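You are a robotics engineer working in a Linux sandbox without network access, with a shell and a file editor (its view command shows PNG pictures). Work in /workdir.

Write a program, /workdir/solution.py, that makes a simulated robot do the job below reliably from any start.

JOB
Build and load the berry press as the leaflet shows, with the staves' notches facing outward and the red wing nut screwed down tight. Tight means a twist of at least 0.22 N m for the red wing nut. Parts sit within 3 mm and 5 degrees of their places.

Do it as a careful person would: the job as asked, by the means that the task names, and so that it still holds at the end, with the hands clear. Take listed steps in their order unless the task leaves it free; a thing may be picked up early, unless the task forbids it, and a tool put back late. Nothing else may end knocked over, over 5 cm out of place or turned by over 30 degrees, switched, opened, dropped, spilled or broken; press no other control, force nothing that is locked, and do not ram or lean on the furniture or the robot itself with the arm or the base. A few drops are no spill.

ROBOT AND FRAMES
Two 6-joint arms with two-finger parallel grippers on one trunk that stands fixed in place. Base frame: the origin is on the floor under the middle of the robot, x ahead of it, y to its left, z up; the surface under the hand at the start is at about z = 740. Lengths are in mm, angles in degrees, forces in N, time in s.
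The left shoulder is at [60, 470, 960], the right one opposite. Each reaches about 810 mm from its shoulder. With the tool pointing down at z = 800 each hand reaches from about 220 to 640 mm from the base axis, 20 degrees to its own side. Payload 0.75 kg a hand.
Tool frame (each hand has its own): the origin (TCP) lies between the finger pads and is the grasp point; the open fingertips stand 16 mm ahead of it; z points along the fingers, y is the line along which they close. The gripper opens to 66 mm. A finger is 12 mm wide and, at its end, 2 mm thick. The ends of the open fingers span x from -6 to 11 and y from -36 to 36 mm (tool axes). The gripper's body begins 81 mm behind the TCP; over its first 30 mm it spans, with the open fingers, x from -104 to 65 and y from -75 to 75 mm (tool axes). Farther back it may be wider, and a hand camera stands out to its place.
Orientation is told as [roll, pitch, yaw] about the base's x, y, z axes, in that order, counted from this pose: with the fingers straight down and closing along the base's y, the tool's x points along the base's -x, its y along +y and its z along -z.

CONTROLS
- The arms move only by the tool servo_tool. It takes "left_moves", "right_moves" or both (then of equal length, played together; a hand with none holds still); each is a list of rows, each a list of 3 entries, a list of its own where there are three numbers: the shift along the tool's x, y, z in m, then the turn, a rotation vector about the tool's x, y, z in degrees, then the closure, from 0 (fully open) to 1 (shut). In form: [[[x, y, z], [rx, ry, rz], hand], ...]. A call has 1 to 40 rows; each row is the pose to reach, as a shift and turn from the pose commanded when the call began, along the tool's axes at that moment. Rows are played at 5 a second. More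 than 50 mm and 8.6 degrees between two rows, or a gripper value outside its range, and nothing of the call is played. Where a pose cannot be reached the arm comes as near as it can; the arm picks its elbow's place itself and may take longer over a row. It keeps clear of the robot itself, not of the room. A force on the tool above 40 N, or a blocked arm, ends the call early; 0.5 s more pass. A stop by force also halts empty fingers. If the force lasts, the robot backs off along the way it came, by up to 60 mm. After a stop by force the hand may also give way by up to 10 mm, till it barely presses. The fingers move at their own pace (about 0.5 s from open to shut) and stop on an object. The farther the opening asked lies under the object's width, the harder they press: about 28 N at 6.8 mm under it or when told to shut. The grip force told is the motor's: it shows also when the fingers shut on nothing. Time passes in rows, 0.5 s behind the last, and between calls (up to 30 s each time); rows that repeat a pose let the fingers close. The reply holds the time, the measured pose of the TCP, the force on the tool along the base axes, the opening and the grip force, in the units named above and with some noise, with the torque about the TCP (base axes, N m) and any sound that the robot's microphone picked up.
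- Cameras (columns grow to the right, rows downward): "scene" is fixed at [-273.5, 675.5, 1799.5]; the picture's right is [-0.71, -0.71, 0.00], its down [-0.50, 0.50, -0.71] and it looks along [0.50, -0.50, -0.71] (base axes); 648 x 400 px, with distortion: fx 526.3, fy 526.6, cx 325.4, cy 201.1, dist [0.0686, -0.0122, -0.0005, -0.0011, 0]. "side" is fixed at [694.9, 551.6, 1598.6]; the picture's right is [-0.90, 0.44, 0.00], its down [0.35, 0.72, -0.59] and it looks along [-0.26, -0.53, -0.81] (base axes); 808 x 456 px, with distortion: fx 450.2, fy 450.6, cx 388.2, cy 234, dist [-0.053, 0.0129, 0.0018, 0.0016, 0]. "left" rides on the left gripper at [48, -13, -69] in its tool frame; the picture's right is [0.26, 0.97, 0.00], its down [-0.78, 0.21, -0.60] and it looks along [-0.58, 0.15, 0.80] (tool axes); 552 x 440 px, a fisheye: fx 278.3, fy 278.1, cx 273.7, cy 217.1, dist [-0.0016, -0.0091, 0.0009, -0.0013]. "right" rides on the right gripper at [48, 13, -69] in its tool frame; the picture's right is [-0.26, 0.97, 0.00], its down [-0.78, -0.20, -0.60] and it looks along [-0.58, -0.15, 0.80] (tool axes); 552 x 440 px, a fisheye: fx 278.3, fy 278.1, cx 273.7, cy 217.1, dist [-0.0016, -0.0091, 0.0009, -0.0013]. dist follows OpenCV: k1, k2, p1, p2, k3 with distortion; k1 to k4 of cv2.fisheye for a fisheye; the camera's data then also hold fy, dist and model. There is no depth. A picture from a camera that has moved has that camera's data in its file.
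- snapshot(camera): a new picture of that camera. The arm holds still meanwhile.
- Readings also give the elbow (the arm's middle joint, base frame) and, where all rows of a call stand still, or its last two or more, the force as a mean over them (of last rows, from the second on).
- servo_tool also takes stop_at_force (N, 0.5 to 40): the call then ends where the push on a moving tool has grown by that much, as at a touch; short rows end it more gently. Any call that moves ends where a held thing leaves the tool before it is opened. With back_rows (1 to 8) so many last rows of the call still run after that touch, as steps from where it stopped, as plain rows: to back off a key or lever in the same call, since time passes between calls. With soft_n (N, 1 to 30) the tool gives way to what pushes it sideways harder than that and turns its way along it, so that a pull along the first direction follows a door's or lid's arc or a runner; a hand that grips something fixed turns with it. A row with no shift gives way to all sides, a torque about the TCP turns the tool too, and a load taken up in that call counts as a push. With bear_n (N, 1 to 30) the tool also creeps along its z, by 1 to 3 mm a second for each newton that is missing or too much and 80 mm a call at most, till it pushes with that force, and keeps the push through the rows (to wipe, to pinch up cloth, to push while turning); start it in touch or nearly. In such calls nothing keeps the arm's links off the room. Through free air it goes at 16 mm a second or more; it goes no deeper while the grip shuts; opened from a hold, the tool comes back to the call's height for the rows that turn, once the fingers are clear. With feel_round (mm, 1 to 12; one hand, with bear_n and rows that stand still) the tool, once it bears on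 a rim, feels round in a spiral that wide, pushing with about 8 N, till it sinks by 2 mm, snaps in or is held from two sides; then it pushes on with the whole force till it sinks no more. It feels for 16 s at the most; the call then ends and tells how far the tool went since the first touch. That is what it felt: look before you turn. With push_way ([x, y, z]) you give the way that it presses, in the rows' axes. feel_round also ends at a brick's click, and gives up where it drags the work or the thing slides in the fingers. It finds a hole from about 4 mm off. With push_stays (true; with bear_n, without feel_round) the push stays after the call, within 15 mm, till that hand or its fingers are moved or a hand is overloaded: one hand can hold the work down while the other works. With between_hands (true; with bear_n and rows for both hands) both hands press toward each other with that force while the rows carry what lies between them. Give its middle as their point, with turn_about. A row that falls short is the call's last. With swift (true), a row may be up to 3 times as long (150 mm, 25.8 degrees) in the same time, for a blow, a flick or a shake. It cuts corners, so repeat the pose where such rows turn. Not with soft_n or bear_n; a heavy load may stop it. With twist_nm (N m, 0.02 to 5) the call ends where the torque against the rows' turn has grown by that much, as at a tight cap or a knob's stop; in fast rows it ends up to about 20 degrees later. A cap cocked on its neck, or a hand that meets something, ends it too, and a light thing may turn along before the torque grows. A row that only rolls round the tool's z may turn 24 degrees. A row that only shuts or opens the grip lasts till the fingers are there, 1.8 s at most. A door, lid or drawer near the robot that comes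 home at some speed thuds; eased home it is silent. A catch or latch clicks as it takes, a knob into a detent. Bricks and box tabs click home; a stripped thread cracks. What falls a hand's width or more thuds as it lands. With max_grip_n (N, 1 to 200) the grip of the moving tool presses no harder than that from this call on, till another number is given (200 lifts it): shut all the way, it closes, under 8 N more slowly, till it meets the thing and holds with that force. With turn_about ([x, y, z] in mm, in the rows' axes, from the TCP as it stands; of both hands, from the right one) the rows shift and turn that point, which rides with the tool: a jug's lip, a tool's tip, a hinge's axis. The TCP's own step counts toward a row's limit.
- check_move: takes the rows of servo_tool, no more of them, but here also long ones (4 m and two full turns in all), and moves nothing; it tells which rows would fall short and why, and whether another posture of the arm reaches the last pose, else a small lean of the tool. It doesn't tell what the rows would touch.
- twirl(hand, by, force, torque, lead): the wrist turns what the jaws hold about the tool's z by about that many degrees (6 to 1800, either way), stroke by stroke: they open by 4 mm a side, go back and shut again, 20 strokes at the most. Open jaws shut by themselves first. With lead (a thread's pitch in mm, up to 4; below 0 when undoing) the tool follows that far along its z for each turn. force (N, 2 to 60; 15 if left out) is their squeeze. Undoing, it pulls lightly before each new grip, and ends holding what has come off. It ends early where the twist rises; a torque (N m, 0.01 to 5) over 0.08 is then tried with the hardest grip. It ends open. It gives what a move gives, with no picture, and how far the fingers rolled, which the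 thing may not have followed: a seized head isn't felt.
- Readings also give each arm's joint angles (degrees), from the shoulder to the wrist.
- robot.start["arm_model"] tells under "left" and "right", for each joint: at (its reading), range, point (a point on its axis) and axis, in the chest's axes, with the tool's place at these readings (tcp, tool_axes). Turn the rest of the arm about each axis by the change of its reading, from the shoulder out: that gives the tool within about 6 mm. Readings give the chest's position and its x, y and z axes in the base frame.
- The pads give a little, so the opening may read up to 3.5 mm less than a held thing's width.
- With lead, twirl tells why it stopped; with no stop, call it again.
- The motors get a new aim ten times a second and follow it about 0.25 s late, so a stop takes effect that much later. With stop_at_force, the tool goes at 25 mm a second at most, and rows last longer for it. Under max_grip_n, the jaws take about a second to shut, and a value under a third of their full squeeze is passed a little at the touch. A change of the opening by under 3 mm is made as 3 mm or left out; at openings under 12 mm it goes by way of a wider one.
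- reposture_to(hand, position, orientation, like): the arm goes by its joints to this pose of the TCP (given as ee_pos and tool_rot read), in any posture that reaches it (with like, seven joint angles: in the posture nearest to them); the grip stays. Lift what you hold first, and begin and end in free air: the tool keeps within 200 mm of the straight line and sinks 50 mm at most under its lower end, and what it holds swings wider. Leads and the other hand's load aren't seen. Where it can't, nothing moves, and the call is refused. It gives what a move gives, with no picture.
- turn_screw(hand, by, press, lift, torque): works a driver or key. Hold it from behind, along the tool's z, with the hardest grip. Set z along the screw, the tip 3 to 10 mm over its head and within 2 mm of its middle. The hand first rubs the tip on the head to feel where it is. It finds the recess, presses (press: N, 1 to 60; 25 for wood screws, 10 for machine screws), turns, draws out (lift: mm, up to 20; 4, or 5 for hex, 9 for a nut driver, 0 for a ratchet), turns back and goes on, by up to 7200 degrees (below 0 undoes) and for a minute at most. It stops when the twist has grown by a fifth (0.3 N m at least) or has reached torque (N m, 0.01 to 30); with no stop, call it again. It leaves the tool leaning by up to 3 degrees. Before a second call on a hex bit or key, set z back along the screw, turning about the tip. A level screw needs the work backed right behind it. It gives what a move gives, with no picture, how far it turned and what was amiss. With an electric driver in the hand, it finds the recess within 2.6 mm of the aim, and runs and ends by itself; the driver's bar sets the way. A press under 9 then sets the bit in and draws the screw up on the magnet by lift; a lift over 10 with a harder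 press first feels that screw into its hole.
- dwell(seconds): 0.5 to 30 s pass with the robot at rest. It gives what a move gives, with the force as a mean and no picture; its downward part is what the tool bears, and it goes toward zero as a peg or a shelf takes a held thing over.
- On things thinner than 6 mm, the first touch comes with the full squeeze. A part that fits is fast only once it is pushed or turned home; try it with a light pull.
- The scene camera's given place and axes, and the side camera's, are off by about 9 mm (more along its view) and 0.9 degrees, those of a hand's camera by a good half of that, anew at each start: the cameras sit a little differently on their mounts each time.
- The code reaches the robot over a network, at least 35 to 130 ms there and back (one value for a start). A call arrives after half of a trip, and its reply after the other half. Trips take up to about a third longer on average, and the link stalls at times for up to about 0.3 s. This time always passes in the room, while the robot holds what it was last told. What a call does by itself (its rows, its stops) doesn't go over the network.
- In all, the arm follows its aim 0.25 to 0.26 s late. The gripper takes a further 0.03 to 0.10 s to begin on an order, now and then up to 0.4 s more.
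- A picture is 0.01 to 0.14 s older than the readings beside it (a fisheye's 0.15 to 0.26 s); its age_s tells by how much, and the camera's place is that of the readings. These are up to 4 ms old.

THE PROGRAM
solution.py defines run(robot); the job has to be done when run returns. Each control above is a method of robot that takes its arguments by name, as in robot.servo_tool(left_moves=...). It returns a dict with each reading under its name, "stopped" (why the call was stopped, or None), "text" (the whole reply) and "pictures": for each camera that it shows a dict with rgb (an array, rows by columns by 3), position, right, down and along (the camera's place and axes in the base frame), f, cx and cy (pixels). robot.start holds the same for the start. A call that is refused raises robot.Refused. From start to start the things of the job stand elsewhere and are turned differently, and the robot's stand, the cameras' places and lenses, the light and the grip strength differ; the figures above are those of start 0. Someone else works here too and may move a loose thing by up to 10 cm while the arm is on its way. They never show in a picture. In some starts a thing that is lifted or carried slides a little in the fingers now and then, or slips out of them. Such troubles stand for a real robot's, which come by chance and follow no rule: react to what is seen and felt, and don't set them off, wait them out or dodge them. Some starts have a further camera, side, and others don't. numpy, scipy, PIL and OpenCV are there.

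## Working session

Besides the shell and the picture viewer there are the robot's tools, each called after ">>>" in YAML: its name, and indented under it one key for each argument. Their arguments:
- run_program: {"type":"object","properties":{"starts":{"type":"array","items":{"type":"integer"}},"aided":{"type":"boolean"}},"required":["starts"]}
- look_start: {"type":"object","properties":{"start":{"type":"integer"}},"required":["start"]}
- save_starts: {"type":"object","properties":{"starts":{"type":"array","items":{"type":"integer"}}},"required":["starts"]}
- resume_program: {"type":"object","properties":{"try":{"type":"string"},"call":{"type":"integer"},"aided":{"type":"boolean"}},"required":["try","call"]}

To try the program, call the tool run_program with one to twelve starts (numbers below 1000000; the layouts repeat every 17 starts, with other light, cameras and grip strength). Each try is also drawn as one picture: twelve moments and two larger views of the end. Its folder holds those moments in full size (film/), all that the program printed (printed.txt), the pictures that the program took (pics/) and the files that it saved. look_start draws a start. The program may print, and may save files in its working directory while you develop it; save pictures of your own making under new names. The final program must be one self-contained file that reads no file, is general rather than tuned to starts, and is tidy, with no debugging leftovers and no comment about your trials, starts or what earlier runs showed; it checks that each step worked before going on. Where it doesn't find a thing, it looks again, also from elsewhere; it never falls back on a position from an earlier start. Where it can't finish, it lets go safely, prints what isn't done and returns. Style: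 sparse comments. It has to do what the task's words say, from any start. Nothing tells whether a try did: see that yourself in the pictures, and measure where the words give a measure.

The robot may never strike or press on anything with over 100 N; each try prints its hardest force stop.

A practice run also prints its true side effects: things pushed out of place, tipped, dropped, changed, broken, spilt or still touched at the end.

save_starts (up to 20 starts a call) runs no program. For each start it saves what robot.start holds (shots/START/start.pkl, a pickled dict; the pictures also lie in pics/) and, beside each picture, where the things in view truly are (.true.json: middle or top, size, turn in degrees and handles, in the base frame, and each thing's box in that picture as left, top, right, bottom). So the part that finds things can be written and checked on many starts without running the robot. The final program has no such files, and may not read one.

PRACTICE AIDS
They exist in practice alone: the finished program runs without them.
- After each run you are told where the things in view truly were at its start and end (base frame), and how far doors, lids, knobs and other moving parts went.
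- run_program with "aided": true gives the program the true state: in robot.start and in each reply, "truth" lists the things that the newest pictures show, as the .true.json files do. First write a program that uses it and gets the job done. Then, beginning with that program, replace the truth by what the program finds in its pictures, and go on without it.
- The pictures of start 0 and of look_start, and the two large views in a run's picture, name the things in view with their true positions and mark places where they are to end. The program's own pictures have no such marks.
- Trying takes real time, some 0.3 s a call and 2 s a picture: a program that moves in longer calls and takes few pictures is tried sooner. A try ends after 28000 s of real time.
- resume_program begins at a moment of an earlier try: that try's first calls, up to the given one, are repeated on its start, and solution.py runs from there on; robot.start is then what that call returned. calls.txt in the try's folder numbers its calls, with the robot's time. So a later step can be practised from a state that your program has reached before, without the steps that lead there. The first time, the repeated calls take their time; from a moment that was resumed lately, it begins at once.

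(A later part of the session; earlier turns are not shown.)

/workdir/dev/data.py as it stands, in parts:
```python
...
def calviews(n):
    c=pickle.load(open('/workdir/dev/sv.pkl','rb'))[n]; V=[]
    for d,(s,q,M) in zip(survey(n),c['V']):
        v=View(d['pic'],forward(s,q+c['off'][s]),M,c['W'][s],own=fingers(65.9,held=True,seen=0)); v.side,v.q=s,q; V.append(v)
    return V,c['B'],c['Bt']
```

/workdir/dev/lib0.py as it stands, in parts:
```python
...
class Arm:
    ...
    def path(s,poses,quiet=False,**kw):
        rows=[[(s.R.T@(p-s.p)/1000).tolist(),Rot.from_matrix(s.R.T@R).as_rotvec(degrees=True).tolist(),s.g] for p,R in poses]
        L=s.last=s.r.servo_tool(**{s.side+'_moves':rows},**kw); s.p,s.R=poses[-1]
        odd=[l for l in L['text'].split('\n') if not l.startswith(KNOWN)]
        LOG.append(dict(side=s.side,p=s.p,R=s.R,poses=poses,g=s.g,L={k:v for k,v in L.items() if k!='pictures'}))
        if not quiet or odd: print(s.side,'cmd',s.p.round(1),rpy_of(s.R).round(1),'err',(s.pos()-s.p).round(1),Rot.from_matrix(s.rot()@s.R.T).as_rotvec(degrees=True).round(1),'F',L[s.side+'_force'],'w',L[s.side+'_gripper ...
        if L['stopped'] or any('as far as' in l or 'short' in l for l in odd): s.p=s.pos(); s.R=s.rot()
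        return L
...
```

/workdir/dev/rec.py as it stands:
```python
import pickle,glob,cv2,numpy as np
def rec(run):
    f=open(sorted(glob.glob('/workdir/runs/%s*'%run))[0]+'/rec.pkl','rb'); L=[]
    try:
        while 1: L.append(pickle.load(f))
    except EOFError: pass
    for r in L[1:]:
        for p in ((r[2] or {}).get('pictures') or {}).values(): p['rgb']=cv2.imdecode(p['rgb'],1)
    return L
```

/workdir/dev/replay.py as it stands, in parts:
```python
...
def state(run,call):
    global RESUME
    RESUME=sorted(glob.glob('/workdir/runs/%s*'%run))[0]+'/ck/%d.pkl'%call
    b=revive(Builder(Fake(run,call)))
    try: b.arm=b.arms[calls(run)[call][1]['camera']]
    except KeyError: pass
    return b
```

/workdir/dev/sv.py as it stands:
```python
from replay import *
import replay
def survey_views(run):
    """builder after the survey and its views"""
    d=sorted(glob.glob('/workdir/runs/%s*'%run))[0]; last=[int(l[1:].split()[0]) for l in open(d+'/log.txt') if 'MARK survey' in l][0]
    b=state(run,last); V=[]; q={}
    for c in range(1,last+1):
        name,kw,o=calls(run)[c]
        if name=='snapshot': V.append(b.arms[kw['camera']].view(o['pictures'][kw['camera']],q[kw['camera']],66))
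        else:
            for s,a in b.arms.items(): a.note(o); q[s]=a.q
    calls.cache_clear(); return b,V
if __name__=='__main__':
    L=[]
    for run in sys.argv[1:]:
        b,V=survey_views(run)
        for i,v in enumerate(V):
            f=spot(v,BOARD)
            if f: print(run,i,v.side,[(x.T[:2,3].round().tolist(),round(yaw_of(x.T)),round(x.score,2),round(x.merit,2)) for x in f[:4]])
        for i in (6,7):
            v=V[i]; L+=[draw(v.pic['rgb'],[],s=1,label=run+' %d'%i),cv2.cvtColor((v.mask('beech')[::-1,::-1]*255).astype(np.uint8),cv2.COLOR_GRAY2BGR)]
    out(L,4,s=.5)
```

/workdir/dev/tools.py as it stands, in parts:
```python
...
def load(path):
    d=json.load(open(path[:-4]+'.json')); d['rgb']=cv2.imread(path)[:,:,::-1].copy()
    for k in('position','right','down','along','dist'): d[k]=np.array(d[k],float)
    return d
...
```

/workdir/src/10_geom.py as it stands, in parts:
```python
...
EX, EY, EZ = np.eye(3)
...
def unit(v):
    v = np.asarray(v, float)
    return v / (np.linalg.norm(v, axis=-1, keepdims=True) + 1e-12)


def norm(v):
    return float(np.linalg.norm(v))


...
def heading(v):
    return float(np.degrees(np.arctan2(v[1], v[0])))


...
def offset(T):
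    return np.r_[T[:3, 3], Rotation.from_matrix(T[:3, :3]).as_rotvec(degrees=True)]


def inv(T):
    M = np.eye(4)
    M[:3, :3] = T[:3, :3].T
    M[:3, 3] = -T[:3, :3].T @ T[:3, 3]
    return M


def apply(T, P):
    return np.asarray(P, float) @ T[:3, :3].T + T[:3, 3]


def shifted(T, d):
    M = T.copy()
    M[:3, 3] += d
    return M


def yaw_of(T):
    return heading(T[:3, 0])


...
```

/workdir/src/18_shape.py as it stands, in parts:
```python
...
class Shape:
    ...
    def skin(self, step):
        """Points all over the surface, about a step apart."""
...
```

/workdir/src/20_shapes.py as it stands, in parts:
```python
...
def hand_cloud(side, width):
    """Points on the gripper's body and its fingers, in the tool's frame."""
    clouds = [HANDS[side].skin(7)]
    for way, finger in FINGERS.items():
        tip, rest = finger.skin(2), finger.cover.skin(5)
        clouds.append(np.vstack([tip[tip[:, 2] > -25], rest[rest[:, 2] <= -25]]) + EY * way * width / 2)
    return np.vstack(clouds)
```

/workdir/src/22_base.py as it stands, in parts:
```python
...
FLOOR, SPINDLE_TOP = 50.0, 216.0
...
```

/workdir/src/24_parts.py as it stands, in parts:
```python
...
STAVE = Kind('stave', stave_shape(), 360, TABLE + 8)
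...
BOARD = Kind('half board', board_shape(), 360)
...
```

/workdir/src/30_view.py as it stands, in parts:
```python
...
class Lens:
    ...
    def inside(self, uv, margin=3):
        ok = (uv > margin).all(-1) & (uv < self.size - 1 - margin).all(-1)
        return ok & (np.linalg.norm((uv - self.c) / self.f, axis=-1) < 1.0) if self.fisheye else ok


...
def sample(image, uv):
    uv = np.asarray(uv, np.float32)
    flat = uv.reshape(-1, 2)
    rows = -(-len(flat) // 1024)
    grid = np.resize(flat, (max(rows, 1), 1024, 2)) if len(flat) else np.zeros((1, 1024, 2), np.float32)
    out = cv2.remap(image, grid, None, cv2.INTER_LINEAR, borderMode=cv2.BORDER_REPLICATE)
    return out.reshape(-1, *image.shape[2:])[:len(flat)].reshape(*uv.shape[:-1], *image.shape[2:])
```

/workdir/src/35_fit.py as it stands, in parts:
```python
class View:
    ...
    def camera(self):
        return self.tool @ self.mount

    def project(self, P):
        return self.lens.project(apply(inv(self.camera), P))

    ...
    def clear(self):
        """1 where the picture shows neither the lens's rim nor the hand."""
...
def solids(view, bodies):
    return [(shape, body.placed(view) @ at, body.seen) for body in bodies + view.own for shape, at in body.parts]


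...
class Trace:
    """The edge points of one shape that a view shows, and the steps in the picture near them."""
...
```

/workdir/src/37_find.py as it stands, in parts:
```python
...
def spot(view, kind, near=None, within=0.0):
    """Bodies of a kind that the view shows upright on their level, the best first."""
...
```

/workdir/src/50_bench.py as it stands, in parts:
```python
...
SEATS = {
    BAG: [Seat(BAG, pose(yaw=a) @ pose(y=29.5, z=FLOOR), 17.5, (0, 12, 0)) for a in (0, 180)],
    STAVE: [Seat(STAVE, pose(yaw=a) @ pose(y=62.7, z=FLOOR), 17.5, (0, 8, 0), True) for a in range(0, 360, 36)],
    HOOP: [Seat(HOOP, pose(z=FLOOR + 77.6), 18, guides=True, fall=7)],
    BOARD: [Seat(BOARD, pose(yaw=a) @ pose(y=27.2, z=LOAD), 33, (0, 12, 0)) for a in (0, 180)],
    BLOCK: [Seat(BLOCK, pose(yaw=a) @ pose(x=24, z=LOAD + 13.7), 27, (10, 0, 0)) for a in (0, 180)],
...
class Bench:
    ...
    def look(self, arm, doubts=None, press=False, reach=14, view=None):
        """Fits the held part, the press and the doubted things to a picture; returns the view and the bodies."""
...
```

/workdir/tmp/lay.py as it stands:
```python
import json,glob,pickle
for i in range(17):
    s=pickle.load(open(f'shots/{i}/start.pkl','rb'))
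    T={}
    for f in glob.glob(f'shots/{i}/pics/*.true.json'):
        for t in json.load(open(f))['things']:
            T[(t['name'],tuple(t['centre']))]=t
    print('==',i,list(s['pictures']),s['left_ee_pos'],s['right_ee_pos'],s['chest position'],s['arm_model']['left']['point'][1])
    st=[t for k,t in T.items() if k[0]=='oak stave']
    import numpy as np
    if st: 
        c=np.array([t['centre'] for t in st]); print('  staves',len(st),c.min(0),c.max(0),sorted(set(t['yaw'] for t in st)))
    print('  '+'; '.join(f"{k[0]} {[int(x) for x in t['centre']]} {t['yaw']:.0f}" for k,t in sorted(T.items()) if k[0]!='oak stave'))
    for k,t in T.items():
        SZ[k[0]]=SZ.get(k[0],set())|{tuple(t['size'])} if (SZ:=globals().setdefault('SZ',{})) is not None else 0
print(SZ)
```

View /workdir/start0/pics/000_scene.png

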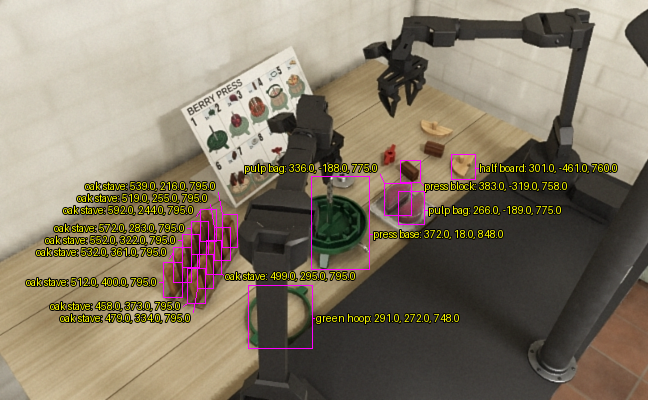

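```bash
cd /workdir && cat dev/replay.py; cat dev/ed.py; cat lg; ls runs/018_start9; for s in 9 10 12; do echo == $s; W=170 ./lg 018_start$s 'base|drag|rim' | cut -c1-170 | head -16; done
```

```text
"""state(run,call) -> builder at that checkpoint, whose arms' picture() gives the recorded one"""
from tools import *
from rec import rec as _rec
import functools,time
use(globals()); exec(open('/workdir/dev/harness.py').read())
def log(*a): print(*['%.2f'%x if isinstance(x,(float,np.floating)) else x for x in a])
SHOWN=[]
def overlay(view,bodies,s=2,label=''):
    B=list(bodies.values()) if isinstance(bodies,dict) else bodies; th=solids(view,B); G=[]
    for b in B:
        for sh,at in b.parts if b.seen else ():
            t=Trace(view,sh,b.placed(view)@at,th); G+=[(t.uv[t.rim],(0,255,255) if b.held else (0,0,255)),(t.uv[~t.rim],(255,255,0) if b.held else (255,0,255))]
    return draw(view.pic['rgb'],G,s=s,label=label)
def show(view,bodies): SHOWN.append((view,bodies))
def out(L,cols=2,crop=None,s=1):
    if os.path.exists('/workdir/tmp/a.png'): os.remove('/workdir/tmp/a.png')
    if crop: L=[a[crop[1]:crop[3],crop[0]:crop[2]] for a in L]
    grid([cv2.resize(a,None,fx=s,fy=s,interpolation=cv2.INTER_AREA) for a in L],cols)
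@functools.lru_cache(3)
def calls(run): return {r[2]['call']:r for r in _rec(run)[1:] if r[2]}
class Fake(_Rec):
    start=pickle.load(open('/workdir/shots/0/start.pkl','rb'))
    def __init__(s,run,call): s.run,s.call=run,call
    def snapshot(s,camera): return calls(s.run)[s.call][2]
def state(run,call):
    global RESUME
    RESUME=sorted(glob.glob('/workdir/runs/%s*'%run))[0]+'/ck/%d.pkl'%call
    b=revive(Builder(Fake(run,call)))
    try: b.arm=b.arms[calls(run)[call][1]['camera']]
    except KeyError: pass
    return b
def edit(p,*pairs):
    p='/workdir/'+p; s=open(p).read()
    for a,b in pairs:
        assert s.count(a)==1,(p,s.count(a),a); s=s.replace(a,b)
    open(p,'w').write(s)
def between(p,a,b,new):
    p='/workdir/'+p; s=open(p).read(); i=s.index(a); j=s.index(b,i+1) if b else len(s); open(p,'w').write(s[:i]+new+s[j:])
#!/bin/bash
# lg RUN [pattern] : compact log
f=$(ls -d /workdir/runs/$1* | head -1)/log.txt
grep -v '^left_\|^rig\|^  ' $f | grep -E "${2:-.}" | sed -E 's/ +/ /g; s/\[ /[/g; s/ \]/]/g; s/-0\.([] ])/0\1/g; s/\.([] ])/\1/g' | cut -c1-${W:-150}
calls.txt
ck
film
film.png
log.txt
ov
pics
printed.txt
rec.pkl
solution.py
== 9
[30 33] base [462.4 120.6 740 0 0 97.1] {'left': array([-0.1, -0.3, 0.4, 0.1, -3 , -0.7]), 'right': array([-1 , -0.7, 0.7, 2 , -1.7, -0.7])} front 266.00
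[64 92] base [464.2 120.6 740 0 0 97.1] {'left': array([0 , -0.3, 0.5, 0.1, -3.2, -0.6]), 'right': array([-1.3, -0.7, 0.9, 2 , -1.9, -0.9])} front 242.00
[64 92] base at [464.2 120.6 740 0 0 97.1] awkward 105.34 shift left [-30.3 26.2 0]
[72 137] rim [0.7 -1.3 3.3 -0.4 -0.5 1.5]
[73 138] drag [-2.2 3 -0.3 -2.2 -2.5 0.6] [-12.9 10.1 -13.6] 6.50 [22.5 -18.9 -6.7]
[74 140] drag [-12.8 13.9 0.5 -2.8 -3.5 0] [-17.7 11.9 -14.6] 6.80 [22.7 -18.8 0.6]
[75 142] drag [-28 26.4 1.6 -2.9 -3.5 0.2] [-19 10.9 -16.3] 6.80 [23 -16.5 -0.4]
[80 151] base at [435.2 145.4 740 0 0 -48.1] awkward 7.00 shift None None
[80 151] MARK draw_base real 245
== 10
[30 36] base [428 -18.6 740 0 0 -95.8] {'left': array([0.2, 0 , 0.4, 0.8, -0.7, 0]), 'right': array([-0.8, -0.3, 0 , 2.3, -0.5, -1.3])} front 260.00
[30 36] base at [428 -18.6 740 0 0 -95.8] awkward 105.82 shift left [-61.8 102.9 0]
[44 79] base at [428 -18.6 740 0 0 -95.8] awkward 105.82 shift left [-61.8 102.9 0]
[51 92] rim [1 -0.5 5.9 -0.1 -0.3 0.1]
[52 94] drag [-2.6 3.1 0.1 -3 -2 0] [-7.7 14 -13.3] 7.60 [21 -29.3 -5.5]
[53 96] drag [-12.9 16.8 0.5 -3.4 -2.1 -0.1] [-7.6 17.5 -15.3] 7.60 [18 -28.1 -2.2]
[54 98] drag [-23 31.8 0.4 -3.4 -2.8 -0.5] [-7.4 19.9 -15.8] 7.60 [18.1 -28.6 -0.1]
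[55 100] drag [-33.6 47.2 0.6 -3.4 -2.5 -0.7] [-6.3 22.1 -16.5] 7.60 [17 -27.3 0.1]
[56 103] drag [-42.9 62.6 0.7 -3.8 -3 -1.4] [-6.1 24.5 -17] 7.60 [15.7 -27 0.2]
[57 105] drag [-52 79.3 0.5 -3.9 -3.1 -1.9] [-5.5 25.9 -17] 7.60 [16.1 -28.5 0.4]
[58 107] drag [-59.9 94.7 0.7 -4 -3.2 -2.4] [-5.3 29 -17.9] 7.60 [16 -29.4 -0.3]
[59 108] drag [-61 98.2 0.6 -4.6 -3.4 -2.7] [-6.1 33.7 -14.2] 7.60 [13 -30 8.1]
[64 118] base at [366 78.1 740 0 0 -167.6] awkward 3.61 shift None None
[64 118] MARK draw_base real 185
== 12
[30 34] base [415.9 31.1 740 0 0 -86.4] {'left': array([0.6, -0.5, 0.3, -1.9, -3 , 0.8]), 'right': array([-0.3, 0.2, 0.3, -0.2, -2.5, -4.7])} front 218.00
[30 34] base at [415.9 31.1 740 0 0 -86.4] awkward 105.65 shift left [-62.2 50.3 0]
[37 66] rim [1.1 -0.5 0 0 -0.5 -0.9]
[38 67] drag [-2.1 2.2 0 -2.4 -2.2 -1.1] [-13.5 10.4 -13.6] 6.70 [19.3 -24.2 -6.1]
[39 69] drag [-12.4 13.2 0.1 -3.1 -2.8 -0.9] [-18.8 11.9 -14.1] 7.00 [20.8 -23.4 0]
[40 71] drag [-28.1 27.1 0 -3 -2.7 -0.3] [-19.1 10 -14.6] 7.00 [19.7 -21.5 -0.1]
[41 73] drag [-40.1 37.2 -0.4 -3.2 -2.9 0] [-23.6 11.1 -14.4] 7.00 [22.3 -22.8 0.5]
[42 75] drag [-56.9 49.2 -0.6 -3.3 -2.8 0.8] [-24 9.3 -15] 7.00 [21.7 -20.7 -0.4]
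[43 77] drag [-56.8 49.6 -0.4 -3.6 -3 0.9] [-29.4 10 -12.1] 7.00 [21 -18.2 7.1]
[44 78] drag [-60.9 51.3 -1.5 -3.4 -2.9 1.2] [-30.7 9 -9.5] 7.00 [22 -16.8 3.9]
[49 87] base at [355 85 740 0 0 96.7] awkward 3.66 shift None None
[49 87] MARK draw_base real 144
```

```bash
cd /workdir && W=170 ./lg 018_start0 'found|LOST|half|RECOVER' | head -30; echo; sed -n 28,46p runs/018_start10/calls.txt | cut -c1-120; W=170 ./lg 018_start10 | sed -n 10,24p; cat dev/ov.py
```

```text
[30 34] found hoop [296.9 272.5 740 0 0 98.2] 0.68
[30 34] found wing nut [479.7 -335.4 740 0 0 114.2] 0.77
[30 34] found plate [516.6 -166.5 740 0 0 6.2] 0.63
[30 34] found block [388.4 -319 740 0 0 78.8] 0.78
[30 34] found block [399.5 -453.2 740 0 0 106.5] 0.76
[30 34] found half board [458 -537.5 740 0 0 13.5] 0.44
[30 34] found half board [304.1 -460 740 0 0 -72.8] 0.32
[139 211] RECOVER pulp bag held dropped [333.8 -144.3 888.3] 0.00
[143 218] LOST pulp bag [333.2 -170.2 744]
[145 220] found pulp bag [441.4 -149.7 744 0 0 124.2] 0.42
[445 710] plan half board 0 cost 6.9 27 [88, 74]
[448 718] sight half board score 0.16 merit 0.02 [-2 7.2 0 0 0 -5.3] [1.6 -2.9 -0.2 0 0.1 0]
[448 718] LOST half board [458 -537.5 740]
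[450 722] found half board [403.8 -536.1 740 0 0 5.1] 0.20
[450 722] plan half board 0 cost 6.9 27 [74, 80]
[452 727] sight half board score 0.56 merit 0.24 [-3.7 1.9 0 0 0 6.4] [1.7 -0.7 1.8 0.3 0.4 -0.1]

28 34.1 s servo_tool
29 34.3 s snapshot
30 36.1 s servo_tool
31 59.7 s servo_tool
32 59.8 s snapshot
33 61.4 s servo_tool
34 63.3 s servo_tool
35 64.7 s servo_tool
36 66.4 s servo_tool
37 69.5 s servo_tool
38 69.6 s snapshot
39 71.6 s servo_tool
40 73.1 s servo_tool
41 73.9 s servo_tool
42 75.4 s servo_tool
43 77.2 s servo_tool
44 79.2 s servo_tool
45 83.7 s servo_tool
46 83.8 s snapshot
[30 36] found block [632.4 -223.2 740 0 0 -4.9] 0.62
[30 36] found half board [505.9 -501.7 740 0 0 158.4] 0.48
[30 36] found half board [501.7 -366.3 740 0 0 -66.4] 0.43
[30 36] MARK survey real 102
[30 36] base at [428 -18.6 740 0 0 -95.8] awkward 105.82 shift left [-61.8 102.9 0]
[30 36] move left 25 lean 0 [363.6 201.7 740] [402.4 320 740] False
[31 60] arrived [0.4 -0.1 1.5 -0.1 -0.2 0.2]
[32 60] sight hoop score 0.72 merit 0.29 [1.8 1.4 0 0 0 -0.4] [0.7 -0.8 3.8 0.9 0.4 0]
[33 61] settled [-0.7 -0.2 0.4 -0.2 0.1 0.1]
[34 63] settled [-1.1 0.3 0.2 0 0.1 0.2]
[35 65] gripped 24.80 24.50 32.80 [1.1 -0.3 -0.3 -0.1 0 -0.2]
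[37 70] arrived [-2.6 0.9 -2.6 0.3 0.6 -0.1]
[38 70] grip 0.71 [0.1 -0.2 1.3 -1.3 -2.3 -0.4]
[38 70] aim press 0.00 [0 0 0 0 0 0] [4 4 3 0.6 0.6 0.6]
[39 72] settled [-0.8 0 -0.3 0 0.5 0.1]
"""ov.py RUN cols scale name... [CROP=l,t,r,b env, in 2x px]"""
import sys,glob,os,cv2
from tools import grid
d=sorted(glob.glob('/workdir/runs/%s*'%sys.argv[1]))[0]; s=float(sys.argv[3]); L=[]
crop=[int(x) for x in os.environ.get('CROP','100,200,1004,880').split(',')]
for n in sys.argv[4:]:
    for f in sorted(glob.glob(f'{d}/ov/{int(n):03d}_*'))[-1:]:
        a=cv2.imread(f)[crop[1]:crop[3],crop[0]:crop[2]]; a=cv2.resize(a,None,fx=s,fy=s,interpolation=cv2.INTER_AREA); cv2.putText(a,n,(4,14),0,.5,(0,255,255)); L.append(a)
if os.path.exists('/workdir/tmp/a.png'): os.remove('/workdir/tmp/a.png')
grid(L,int(sys.argv[2]))
```

```bash
cd /workdir && W=150 ./lg 018_start0 | awk -F'[[ ]' '$2>=450' | head -60; cd dev; CROP=200,150,950,880 python3 ov.py 018_start0 3 0.6 452 459 464
```

```text
[450 722] found half board [403.8 -536.1 740 0 0 5.1] 0.20
[450 722] plan half board 0 cost 6.9 27 [74, 80]
[450 722] move right 33 lean 35 [403.8 -536.1 740] [360.4 71.2 852] True
[451 727] arrived [0.4 -1.9 -0.5 -0.3 -0.5 0]
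[452 727] sight half board score 0.56 merit 0.24 [-3.7 1.9 0 0 0 6.4] [1.7 -0.7 1.8 0.3 0.4 -0.1]
[453 728] settled [-0.4 -0.2 -0.2 0.3 0.2 -0.3]
[454 730] settled [-0.7 0.3 -0.4 0.2 0.2 -0.2]
[455 732] gripped 14.40 15.50 27.80 [0.6 -0.3 0.3 -0.2 -0.2 0.2]
[457 741] arrived [-2.9 1.2 -3.2 -0.1 0.4 0.1]
[458 741] grip 0.41 [-0.3 -0.1 0.3 -0.3 0.1 0.1]
[458 741] aim press 0.43 [-0.1 -0.8 -0.1 -0.4 0.5 0.2] [0.4 0.2 0.3 0.1 0.2 0.3]
[460 746] settled [-0.3 0.5 -0.4 -0.1 -0.2 -0.1]
[461 746] grip 0.40 [-0.2 0.1 0.1 -0.1 1.2 0]
[461 746] aim press 0.41 [1.1 0.1 -0.4 0 0.3 -0.3] [0.5 0.2 0.3 0.2 0.3 0.3]
[461 746] gate [-0.8 0.3 -0.1 0 -1.7 0.2]
[462 749] sunk to 23 [-1.8 -2.2 -31.7 -0.7 -0.9 0] [0.8 4 7.2]
[464 753] arrived [-0.4 0.4 -1.9 0 0.3 -0.2]
[465 753] grip 0.41 [-0.1 0 0.3 -0.1 -0.4 0.1]
[465 753] aim press 0.42 [-0.1 -0.4 1 0 0.4 -0.1] [0.5 0.2 0.3 0.1 0.2 0.3]
[469 760] settled [-0.2 0.5 -0.7 0.1 0.2 0]
[470 760] grip 0.42 [0.1 0.1 -0.3 0.1 -0.2 0]
[470 760] aim press 0.40 [0.1 -0.2 -0.2 -0.2 0.1 -0.3] [0.5 0.2 0.3 0.1 0.3 0.3]
[470 760] gate [-0.1 0.7 -0.7 0.3 0.2 0.4]
[471 762] sunk to 23 [-2.2 -1.8 -33.4 -0.4 1.3 0] [1.5 9 9.5]
[473 767] arrived [0.8 -1.3 -1.8 -0.1 0.1 -0.3]
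[474 767] grip 0.41 [-0.1 -0.1 0.1 0 1.4 0]
[474 767] aim press 0.42 [0.2 -0.2 1.2 0 0.4 -0.4] [0.5 0.2 0.4 0.1 0.2 0.3]
[478 774] settled [0.6 -0.3 1.5 0.1 -0.3 0.1]
[479 774] grip 0.43 [-0.1 0.1 -0.1 -0.2 1.2 0.2]
[479 774] aim press 0.38 [-0.3 -0.4 -0.2 -0.1 0 -0.1] [0.5 0.2 0.3 0.2 0.3 0.3]
[479 774] gate [1.6 0 1.6 0 -1.5 0.2]
[485 781] settled [0 1.3 -1.5 0.3 0.5 0.4]
[486 781] grip 0.43 [0 0 0 0.1 0.3 -0.1]
[486 781] aim press 0.43 [-0.3 0 -0.1 0.1 0 0] [0.5 0.2 0.2 0.2 0.3 0.3]
[486 781] gate [0.4 1.4 -1.5 0.5 0.2 0.4]
[488 783] settled [0 -0.1 -1.6 0.2 0.3 0]
[489 783] grip 0.44 [0 0 0 0 -0.1 0]
[489 783] aim press 0.39 [-0.3 0.4 0.4 -0.1 0 0] [0.5 0.2 0.2 0.2 0.3 0.3]
[489 783] gate [0.2 -0.4 -1.9 0.3 0.4 -0.1]
[490 786] sunk to 23 [-1.5 -0.8 -30.8 -0.5 1 0.4] [1.3 3.2 7.1]
[492 791] arrived [0.5 0.9 -1.6 0 0.3 -0.4]
[493 791] grip 0.41 [-0.4 -0.1 -0.2 -0.3 3.3 0.9]
[493 791] aim press 0.50 [0.3 -0.6 0.7 0.1 0.3 0] [0.4 0.2 0.3 0.1 0.2 0.3]
[495 795] settled [0.4 -0.2 -2.2 -0.3 -0.1 0.1]
[496 795] grip 0.44 [0.1 0 -0.2 -0.1 0 -0.1]
[496 795] aim press 0.44 [-0.5 0.4 -0.4 -0.3 0.1 -0.1] [0.5 0.2 0.2 0.2 0.3 0.3]
[496 795] gate [1.2 -0.4 -1.9 -0.1 -0.1 0]
[499 798] settled [-0.2 -0.4 -2.9 0.1 0.2 -0.1]
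[500 798] grip 0.44 [0 -0.1 0 -0.1 0 0]
[500 798] aim press 0.46 [-0.2 -0.1 0.1 0 0.1 0.1] [0.5 0.2 0.2 0.2 0.3 0.3]
[500 798] gate [0 -0.2 -2.9 0 0.2 -0.2]
[501 801] sunk to 23 [-0.7 -0.7 -30.4 0.3 1 -1.1] [1 5 9]
[503 806] arrived [1.4 -1 1.2 0.2 0.5 -0.2]
[504 806] grip 0.38 [-0.3 -0.1 -0.3 2.8 -0.7 -0.8]
[504 806] aim press 0.48 [0.1 -0.1 0.5 0.2 0 0.2] [0.5 0.2 0.3 0.1 0.2 0.3]
[508 812] settled [-0.5 0.3 -2.6 0 0.5 0]
[509 812] grip 0.44 [0 0.4 -0.1 0.6 0.1 0.2]
[509 812] aim press 0.41 [-0.6 -0.1 -0.4 -0.3 0.1 -0.2] [0.5 0.2 0.2 0.2 0.3 0.3]
[509 812] gate [0.4 0.4 -2.3 0.6 0.4 0.7]
[510 815] sunk to 23 [-2 -1.9 -30.4 -0.3 0.8 1] [1.7 5.1 8.1]
```

View /workdir/tmp/a.png

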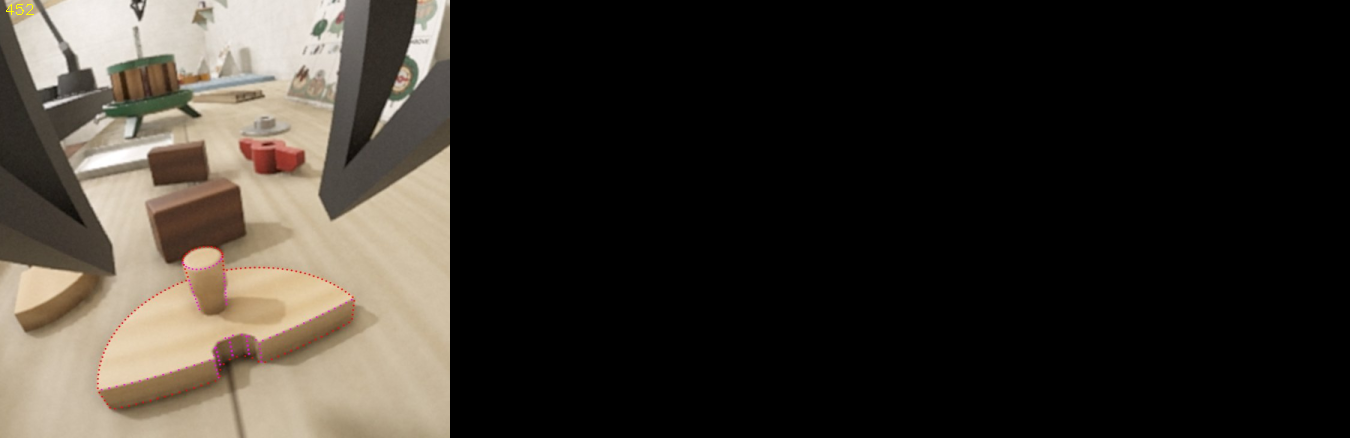

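```bash
cd /workdir && ls runs/018_start0/film runs/018_start0/pics | head -30; ls runs/018_start0/ov | tail -12
```

```text
runs/018_start0/film:
00_0s.png
01_24s.png
02_82s.png
03_108s.png
04_151s.png
05_192s.png
06_267s.png
07_334s.png
08_471s.png
09_588s.png
10_767s.png
11_817s.png

runs/018_start0/pics:
000_left.json
000_left.png
000_right.json
000_right.png
000_scene.json
000_scene.png
000_side.json
000_side.png
007_left.json
007_left.png
009_left.json
009_left.png
012_left.json
012_left.png
014_left.json
461_77.jpg
465_78.jpg
470_79.jpg
474_80.jpg
479_81.jpg
486_82.jpg
489_83.jpg
493_84.jpg
496_85.jpg
500_86.jpg
504_87.jpg
509_88.jpg
```

```bash
cd /workdir/dev; CROP=150,150,950,880 python3 ov.py 018_start0 2 0.9 458 489
```

```text
(no output)
```

View /workdir/tmp/a.png

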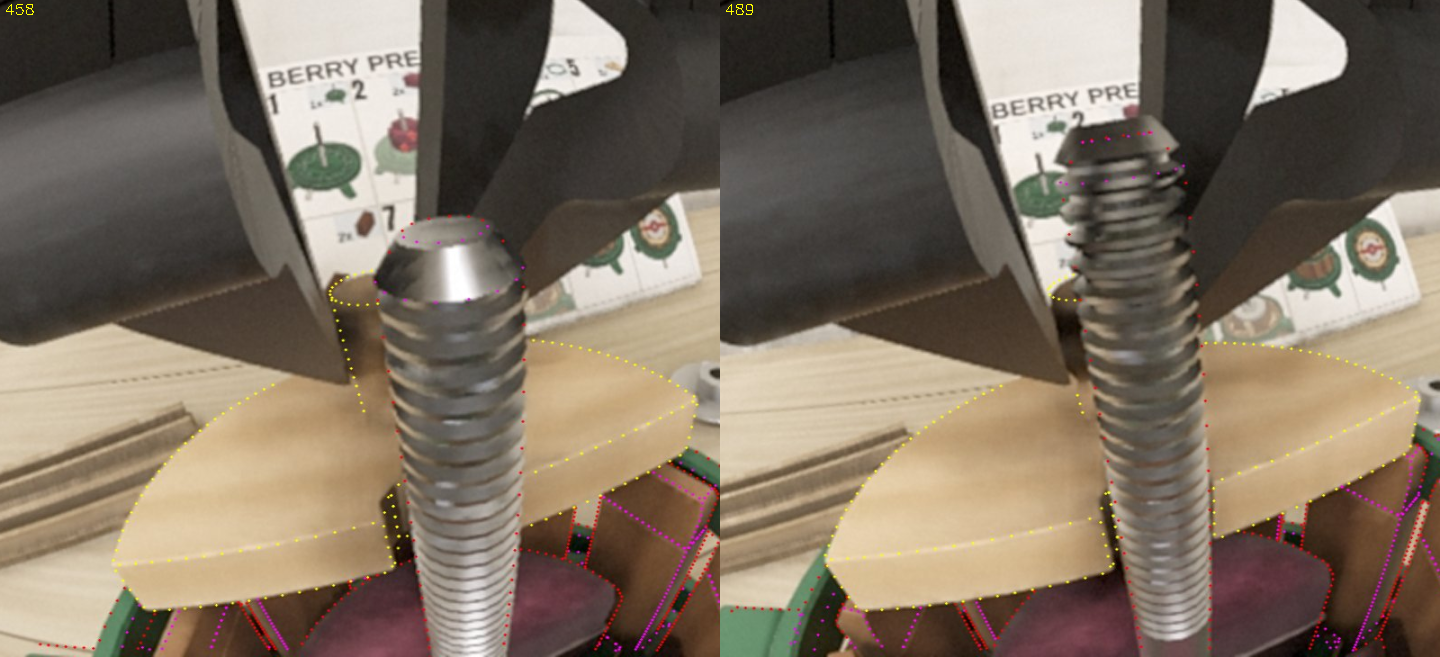

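View /workdir/runs/018_start0/film/11_817s.png

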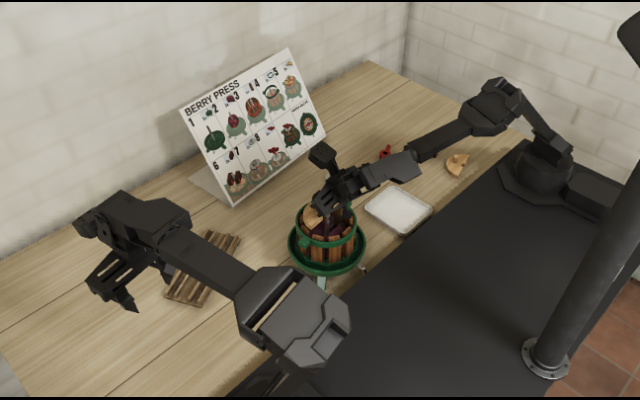

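```bash
cd /workdir/dev; cat > /tmp/t1.py <<'E'
import sys; sys.path.insert(0,'/workdir/dev')
from replay import *
b=state('018_start0',489); arm=b.arm
seat=[s for s in SEATS[BOARD]]
view,bodies=b.look(arm,{t:(0.7,0.7,0.5,0.7,0.7,1) for t in b.things if t.seat},True,6)
T=inv(b.base)@view.tool; print('tool in press',offset(T), 'z axis',T[:3,2]*100,'y axis',T[:3,1]*100)
print('board',offset(T@arm.grip))
for t in b.things:
    if t.seat and t.kind in(STAVE,): print('stave r %.1f'%norm((inv(b.base)@apply4(bodies[t].T) if 0 else apply(inv(b.base)@bodies[t].T,(0,-7,90)))[:2]),'a %.0f'%heading((inv(b.base)@t.T)[:2,3]),'%.2f'%bodies[t].score)
for dz in (0,-5,-10,-20,-35):
    P=apply(shifted(T,dz*EZ),hand_cloud('right',14)); m=P[:,2]<SPINDLE_TOP
    r=np.hypot(P[m,0],P[m,1]); i=r.argmin(); print(dz,'min r %.1f'%r.min(),P[m][i],hand_cloud('right',14)[m][i])
# pitch
z=np.arange(150,212,.1); eye=apply(inv(b.base),view.camera[:3,3]); d=unit(eye*[1,1,0])
uv=view.project(apply(b.base,d*6.9+z[:,None]*EZ)); s=sample(view.tones[...,0],uv); s=s-np.convolve(s,np.ones(41)/41,'same')
for p in np.arange(1.5,5.1,.25): print(p,'%.1f'%abs((s*np.exp(2j*np.pi*z/p)).sum()),end=' | ')
E
python3 /tmp/t1.py
```

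```text
grip 0.44 [ 0.  -0.   0.  -0.  -0.1 -0. ]
tool in press [  -0.6   25.6  190.6 -104.8  104.2   36. ] z axis [  1.4  62.7 -77.9] y axis [-100.     0.1   -1.7]
board [ -0.5  27.  150.9   0.4  -0.3   0.1]
stave r 55.8 a 16 0.71
stave r 55.6 a 55 0.58
stave r 56.7 a -19 0.74
stave r 56.0 a -56 0.00
stave r 55.2 a -91 0.00
stave r 55.8 a -162 0.00
stave r 55.4 a -126 0.00
stave r 54.6 a 162 0.73
stave r 56.0 a 126 0.81
stave r 55.4 a 91 0.00
0 min r 9.5 [  9.4   1.5 206.6] [  8.9 -10.4 -27.4]
-5 min r 9.5 [  9.4   1.5 201.6] [  8.9 -10.4 -27.4]
-10 min r 9.5 [  9.4   1.5 196.6] [  8.9 -10.4 -27.4]
-20 min r 9.5 [  9.4   1.5 186.6] [  8.9 -10.4 -27.4]
-35 min r 9.5 [  9.4   1.5 171.6] [  8.9 -10.4 -27.4]
1.5 17.4 | 1.75 4.0 | 2.0 2.9 | 2.25 0.9 | 2.5 3.0 | 2.75 11.9 | 3.0 5.3 | 3.25 20.8 | 3.5 10.9 | 3.75 7.5 | 4.0 2.7 | 4.25 9.8 | 4.5 2.3 | 4.75 3.3 | 5.0 10.0 | 
```

```bash
cd /workdir/dev; cat data.py | head -60; cat > /tmp/t2.py <<'E'
import sys; sys.path.insert(0,'/workdir/dev')
from sv import *
import data
def views(n):
    if n>=9: return survey_views('018_start%d'%n)[1]
    return data.calviews(n)[0]
R=[]
for n in map(int,sys.argv[2:]):
    V=views(n)
    for i,v in enumerate(V):
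        for x in spot(v,BOARD):
            things=solids(v,[x]); sh,T,_=things[0]; tr=Trace(v,sh,T,things)
            uv=v.project(apply(T,sh.skin(6))); shown=(sample(v.clear(),uv)*v.lens.inside(uv)).mean()
            dt=(sample(v.tones,tr.uv-3*tr.normal)-sample(v.tones,tr.uv+3*tr.normal))[tr.rim]
            top=sh.skin(3); top=top[np.abs(top[:,2]-13.7)<.1]; tt=sample(v.tones,v.project(apply(T,top)))
            a=np.linspace(0,2*np.pi,60); ring=apply(T,np.c_[75*np.cos(a),60*np.sin(a),0*a]); rt=sample(v.tones,v.project(ring))
            R.append((n,i,x.T[0,3],x.T[1,3],yaw_of(x.T),x.score,x.merit,shown,norm(v.camera[:3,3]-x.T[:3,3]),*np.median(tt,0),*np.median(rt,0),*np.median(dt,0)))
    del V
np.save(sys.argv[1],R)
E
(python3 /tmp/t2.py /tmp/r1.npy 0 1 2 3 4 5 6 7 8 > /tmp/o1 2>&1 &) ; python3 /tmp/t2.py /tmp/r2.npy 9 10 11 12 13 14 15 16 | tail -3; sleep 20; tail -3 /tmp/o1; ls /tmp/r*.npy
```

```text
from shapefit import *
from lay import truth

def survey(n): return pickle.load(open(f'/workdir/runs/011_start{n}/sv.pkl','rb'))
def cal(n): return pickle.load(open(f'/workdir/runs/010_start{n}/cal.pkl','rb'))
def tablewhite(d):
    v=View(d['pic'],d['reading'],NOM[d['side']]); u=np.mgrid[60:500:6,20:200:6].reshape(2,-1).T
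    P=v.on_level(u,740); ok=v.lens.inside(u)&(P[:,0]>280)&(P[:,0]<650)&(abs(P[:,1])<500)
    L=np.log(d['pic']['rgb'][u[ok,1],u[ok,0]]+10.); return np.median(L,0) if ok.sum()>50 else np.full(3,np.nan)
if __name__=='__main__':
  for n in range(9):
    D=survey(n)
    for s in('left','right'):
        W=np.array([tablewhite(d) for d in D if d['side']==s]); print(n,s,(np.exp(np.nanmedian(W,0))-10).round(),W.mean(1).round(2),(W[:,0]-W[:,1]).round(2),(W[:,2]-W[:,1]).round(2))
  D=cal(0); lag=np.array([joints(d['side'],d['reading'])-joints(d['side'],d['command']) for d in D]); dq=np.array([d['dq'] for d in D])
  for n in (0,7,12):
   for s in ('left','right'):
    D=[d for d in cal(n) if d['side']==s]; lag=np.array([joints(d['side'],d['reading'])-joints(d['side'],d['command']) for d in D]); dq=np.array([d['dq'] for d in D])
    o=[]
    for j in range(6):
        k=abs(dq[:,j])>2; A=np.c_[np.ones(k.sum()),-np.sign(dq[k,j])]; x=np.linalg.lstsq(A,lag[k,j],rcond=None)[0]; o.append('%.2f %.2f ~%.2f |'%(*x,(lag[k,j]-A@x).std()))
    print(n,s[0],*o)
def whiteof(D): return np.nanmedian([tablewhite(d) for d in D[:3]],0)
def mountof(D,white,side,show=False):
    pic=dict(D[0]['pic'],rgb=np.mean([d['pic']['rgb'] for d in D],0)); best=None
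    for dz in (0,-6,6):
        v=View(pic,np.eye(4),NOM[side]@pose(z=dz),white); F=fingers(65.9); fit(v,F,(4,4,4,.35,.35,.35),reach=36)
        sc=min(b.score for b in F)
        if show: print('   ',offset(v.camera@inv(NOM[side])),offset(inv(NOM[side])@v.camera),np.round([b.score for b in F],2))
        if best is None or sc>best[0]: best=(sc,v.camera)
    return best[1]
def calviews(n):
    c=pickle.load(open('/workdir/dev/sv.pkl','rb'))[n]; V=[]
    for d,(s,q,M) in zip(survey(n),c['V']):
        v=View(d['pic'],forward(s,q+c['off'][s]),M,c['W'][s],own=fingers(65.9,held=True,seen=0)); v.side,v.q=s,q; V.append(v)
    return V,c['B'],c['Bt']
/tmp/r1.npy
/tmp/r2.npy
```

```bash
cd /workdir/dev; cat lay.py | head -20; cat > /tmp/t3.py <<'E'
import numpy as np,sys; sys.path.insert(0,'/workdir/dev')
np.set_printoptions(precision=2,suppress=True,linewidth=200)
R=np.vstack([np.load('/tmp/r1.npy'),np.load('/tmp/r2.npy')])
for n in range(17):
    r=R[R[:,0]==n]; r=r[np.argsort(-r[:,5])]; cl=[]
    for x in r:
        for c in cl:
            if np.hypot(*(c[0][2:4]-x[2:4]))<45: c.append(x); break
        else: cl.append([x])
    for c in cl[:4]:
        x=c[0]
        if x[5]<.33: continue
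        same=[y for y in c if abs((y[4]-x[4]+180)%360-180)<15]
        print(n,'%4.0f %4.0f %4.0f'%tuple(x[2:5]),'sc %.2f me %.2f sh %.2f d %3.0f'%tuple(x[5:9]),x[9:12],x[9:12]-x[12:15],len({y[1] for y in same}),'other %.2f'%max([y[5] for y in c if abs((y[4]-x[4]+180)%360-180)>=15],default=0))
E
python3 /tmp/t3.py
```

```text
import json,glob,numpy as np,cv2
from tools import grid
def truth(n):
    T={}
    for f in glob.glob(f'/workdir/shots/{n}/pics/*.true.json'):
        for t in json.load(open(f))['things']: T[(t['name'],*t['centre'])]=t
    return list(T.values())
if __name__=='__main__':
  L=[]
  for n in range(17):
    s=.27; a=np.full((170,330,3),255,np.uint8)
    P=lambda p:(int((620-p[1])*s),int((730-p[0])*s))
    cv2.circle(a,P((60,470)),int(497*s),(200,200,200)); cv2.circle(a,P((60,-470)),int(560*s),(200,200,200))
    for t in truth(n):
        y=np.radians(t['yaw']); X=np.array([np.cos(y),np.sin(y)]);Y=np.array([-X[1],X[0]]);c=np.array(t['centre'][:2])
        if 'base' in t['name']:
            c=c+9.5*Y; cv2.circle(a,P(c),int(97*s),(0,130,0),2)
            for g in(90,210,330): cv2.circle(a,P(c+100*(X*np.cos(np.radians(g))+Y*np.sin(np.radians(g)))),3,(0,0,0),-1)
            u=np.array([60,470])-c; d=np.linalg.norm(u); cv2.circle(a,P(c+u/d*max(0,d-497)),int(100*s),(0,0,255))
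        elif 'hoop' in t['name']: cv2.circle(a,P(c),int(73*s),(0,130,0)); cv2.line(a,P(c-92*X),P(c+92*X),(0,130,0))
0  461 -541   13 sc 0.70 me 0.41 sh 1.00 d 397 [ 0.09  0.05 -0.09] [ 0.02  0.05 -0.1 ] 2 other 0.48
0  293 -447  -31 sc 0.49 me 0.12 sh 0.66 d 356 [ 0.13  0.05 -0.08] [ 0.06  0.04 -0.08] 1 other 0.48
1  369 -312  -90 sc 0.75 me 0.45 sh 1.00 d 389 [ 0.1   0.06 -0.08] [ 0.01  0.06 -0.11] 3 other 0.45
1  473 -367  -95 sc 0.70 me 0.41 sh 1.00 d 454 [ 0.05  0.07 -0.09] [ 0.11  0.05 -0.08] 4 other 0.45
1  551  327   71 sc 0.38 me 0.11 sh 1.00 d 507 [-0.5  0.1 -0.1] [0.04 0.05 0.01] 3 other 0.34
2  385 -214  -82 sc 0.75 me 0.29 sh 0.64 d 373 [-0.12  0.08 -0.13] [-0.02  0.07 -0.11] 4 other 0.58
2  527 -163  148 sc 0.73 me 0.33 sh 1.00 d 507 [-0.    0.09 -0.15] [-0.02  0.07 -0.11] 7 other 0.58
2  359 -254 -178 sc 0.43 me 0.11 sh 0.50 d 414 [-0.08  0.07 -0.1 ] [-0.1   0.08 -0.12] 1 other 0.00
2  511  395  119 sc 0.42 me 0.09 sh 1.00 d 366 [-0.54  0.18 -0.17] [-0.6   0.18 -0.17] 2 other 0.35
3  378 -436  -83 sc 0.69 me 0.32 sh 1.00 d 368 [ 0.19  0.04 -0.08] [ 0.04  0.05 -0.08] 3 other 0.43
3  271 -545   90 sc 0.65 me 0.18 sh 0.63 d 345 [ 0.06  0.07 -0.13] [ 0.01  0.07 -0.07] 2 other 0.41
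3  271 -498  -59 sc 0.53 me 0.05 sh 0.27 d 339 [ 0.09  0.06 -0.12] [-0.01  0.07 -0.11] 1 other 0.00
3  548  254  -90 sc 0.39 me 0.09 sh 1.00 d 362 [-0.49  0.19 -0.19] [-0.33  0.16 -0.17] 1 other 0.37
4  380 -267  153 sc 0.72 me 0.48 sh 1.00 d 399 [ 0.01  0.07 -0.11] [ 0.02  0.06 -0.1 ] 4 other 0.56
4  528 -381 -164 sc 0.68 me 0.40 sh 1.00 d 499 [-0.    0.06 -0.1 ] [-0.01  0.06 -0.1 ] 4 other 0.53
4  523  467  -75 sc 0.38 me 0.08 sh 1.00 d 350 [-0.67  0.14 -0.15] [-0.21 -0.05  0.02] 1 other 0.32
5  261 -194  -77 sc 0.73 me 0.41 sh 0.86 d 464 [ 0.    0.12 -0.1 ] [ 0.28  0.12 -0.15] 3 other 0.55
5  459 -200  -80 sc 0.72 me 0.43 sh 1.00 d 449 [ 0.06  0.05 -0.07] [ 0.03  0.05 -0.09] 5 other 0.49
6  500 -265 -177 sc 0.74 me 0.54 sh 1.00 d 459 [-0.02  0.08 -0.12] [-0.05  0.09 -0.13] 6 other 0.49
6  299 -343   81 sc 0.54 me 0.21 sh 1.00 d 359 [ 0.11  0.04 -0.06] [ 0.11  0.03 -0.07] 2 other 0.41
6  517  416  -96 sc 0.35 me 0.07 sh 0.98 d 428 [-0.44  0.21 -0.21] [-0.35  0.21 -0.24] 1 other 0.31
7  274 -505   36 sc 0.68 me 0.09 sh 0.44 d 337 [ 0.07  0.06 -0.1 ] [ 0.01  0.04 -0.08] 2 other 0.59
7  419 -512   -8 sc 0.68 me 0.36 sh 1.00 d 371 [ 0.15  0.07 -0.1 ] [-0.04  0.08 -0.12] 2 other 0.52
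7  463  250  -85 sc 0.41 me 0.16 sh 0.94 d 538 [-0.22  0.18 -0.17] [ 0.51  0.04 -0.08] 1 other 0.35
7  483  328  -85 sc 0.35 me 0.11 sh 0.93 d 360 [-0.54  0.15 -0.15] [-0.19 -0.01  0.  ] 1 other 0.32
8  531 -412  101 sc 0.75 me 0.52 sh 1.00 d 440 [ 0.02  0.07 -0.1 ] [-0.02  0.08 -0.11] 5 other 0.55
8  366 -309  -92 sc 0.75 me 0.54 sh 1.00 d 383 [ 0.07  0.07 -0.1 ] [ 0.02  0.08 -0.11] 3 other 0.51
8  586  465  176 sc 0.42 me 0.09 sh 1.00 d 371 [-0.38  0.2  -0.18] [-0.36  0.16 -0.14] 1 other 0.33
8  555  301  127 sc 0.38 me 0.08 sh 1.00 d 467 [-0.63  0.14 -0.14] [-0.2   0.13 -0.03] 2 other 0.28
9  295 -307  -91 sc 0.67 me 0.40 sh 1.00 d 578 [ 0.13  0.05 -0.09] [ 0.02  0.06 -0.11] 7 other 0.42
9  394 -326 -103 sc 0.66 me 0.27 sh 0.85 d 418 [ 0.17  0.02 -0.06] [ 0.06  0.03 -0.07] 8 other 0.45
9  202  402  -28 sc 0.42 me 0.04 sh 0.46 d 377 [-0.28  0.17 -0.01] [ 0.01  0.19 -0.05] 1 other 0.31
10  507 -501  158 sc 0.79 me 0.41 sh 0.95 d 361 [ 0.05  0.07 -0.11] [-0.03  0.07 -0.11] 4 other 0.48
10  502 -366  -66 sc 0.73 me 0.43 sh 1.00 d 506 [-0.    0.07 -0.12] [ 0.    0.06 -0.1 ] 4 other 0.50
10  503  220   66 sc 0.44 me 0.09 sh 1.00 d 364 [-0.4   0.2  -0.18] [-0.08  0.16 -0.12] 1 other 0.41
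10  202  -48  -90 sc 0.35 me 0.10 sh 1.00 d 398 [-0.38  0.18 -0.02] [ 0.26  0.18 -0.04] 1 other 0.27
11  321 -260  -70 sc 0.71 me 0.38 sh 1.00 d 383 [ 0.14  0.06 -0.1 ] [-0.01  0.06 -0.11] 9 other 0.65
11  339 -378   -9 sc 0.60 me 0.17 sh 1.00 d 394 [ 0.14  0.03 -0.06] [ 0.04  0.04 -0.07] 6 other 0.39
11  560  340  -29 sc 0.46 me 0.06 sh 0.58 d 350 [-0.83  0.15 -0.15] [-0.31 -0.02  0.04] 1 other 0.42
11  551  407   19 sc 0.44 me 0.11 sh 1.00 d 532 [-0.29  0.19 -0.24] [ 0.01  0.12 -0.17] 1 other 0.40
12  251 -338  -81 sc 0.74 me 0.35 sh 1.00 d 373 [-0.14  0.12 -0.16] [-0.07  0.09 -0.12] 2 other 0.52
12  422 -370  -70 sc 0.70 me 0.37 sh 1.00 d 393 [ 0.1   0.05 -0.08] [ 0.01  0.05 -0.1 ] 2 other 0.39
12  550  207   98 sc 0.43 me 0.13 sh 1.00 d 386 [-0.32  0.18 -0.17] [-0.32  0.17 -0.14] 1 other 0.41
12  525  362  100 sc 0.41 me 0.14 sh 1.00 d 379 [-0.32  0.16 -0.13] [-0.41  0.19 -0.17] 2 other 0.35
13  556 -351 -173 sc 0.74 me 0.36 sh 0.98 d 386 [-0.05  0.05 -0.1 ] [ 0.01  0.06 -0.1 ] 5 other 0.61
13  420 -289   -9 sc 0.73 me 0.41 sh 1.00 d 427 [-0.04  0.08 -0.13] [-0.02  0.09 -0.14] 5 other 0.73
13  506  446   71 sc 0.38 me 0.06 sh 0.83 d 351 [-0.73  0.16 -0.16] [-0.39 -0.01  0.  ] 1 other 0.33
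14  400 -287 -160 sc 0.73 me 0.42 sh 1.00 d 418 [ 0.01  0.06 -0.1 ] [-0.02  0.07 -0.12] 11 other 0.55
14  279 -351   91 sc 0.52 me 0.07 sh 1.00 d 370 [ 0.11  0.02 -0.05] [ 0.09  0.03 -0.05] 3 other 0.27
14  513  290   98 sc 0.43 me 0.15 sh 1.00 d 356 [-0.3   0.18 -0.14] [-0.37  0.2  -0.16] 1 other 0.37
14  529  446   -7 sc 0.37 me 0.10 sh 0.79 d 347 [-0.58  0.13 -0.12] [-0.53  0.14 -0.1 ] 1 other 0.33
15  294 -276  -81 sc 0.73 me 0.54 sh 1.00 d 368 [ 0.07  0.08 -0.08] [ 0.03  0.08 -0.1 ] 3 other 0.42
15  409 -308  101 sc 0.70 me 0.46 sh 1.00 d 418 [ 0.07  0.07 -0.09] [ 0.07  0.07 -0.09] 3 other 0.57
15  562  437  108 sc 0.41 me 0.07 sh 1.00 d 370 [-0.41  0.2  -0.21] [-0.18  0.15 -0.19] 2 other 0.40
15  208  507   91 sc 0.33 me 0.05 sh 1.00 d 371 [-0.31  0.16 -0.02] [-0.08  0.13 -0.03] 2 other 0.27
16  234 -478  -74 sc 0.79 me 0.47 sh 1.00 d 350 [-0.34  0.15 -0.18] [ 0.05  0.11 -0.11] 3 other 0.58
16  494 -185  173 sc 0.75 me 0.54 sh 1.00 d 479 [ 0.07  0.07 -0.1 ] [ 0.02  0.08 -0.12] 5 other 0.56
16  226  250   87 sc 0.38 me 0.07 sh 0.47 d 431 [-0.35  0.05 -0.12] [0.14 0.05 0.01] 3 other 0.29
16  490  319 -137 sc 0.38 me 0.09 sh 1.00 d 369 [-0.5   0.17 -0.17] [-0.34  0.14 -0.13] 1 other 0.38
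```

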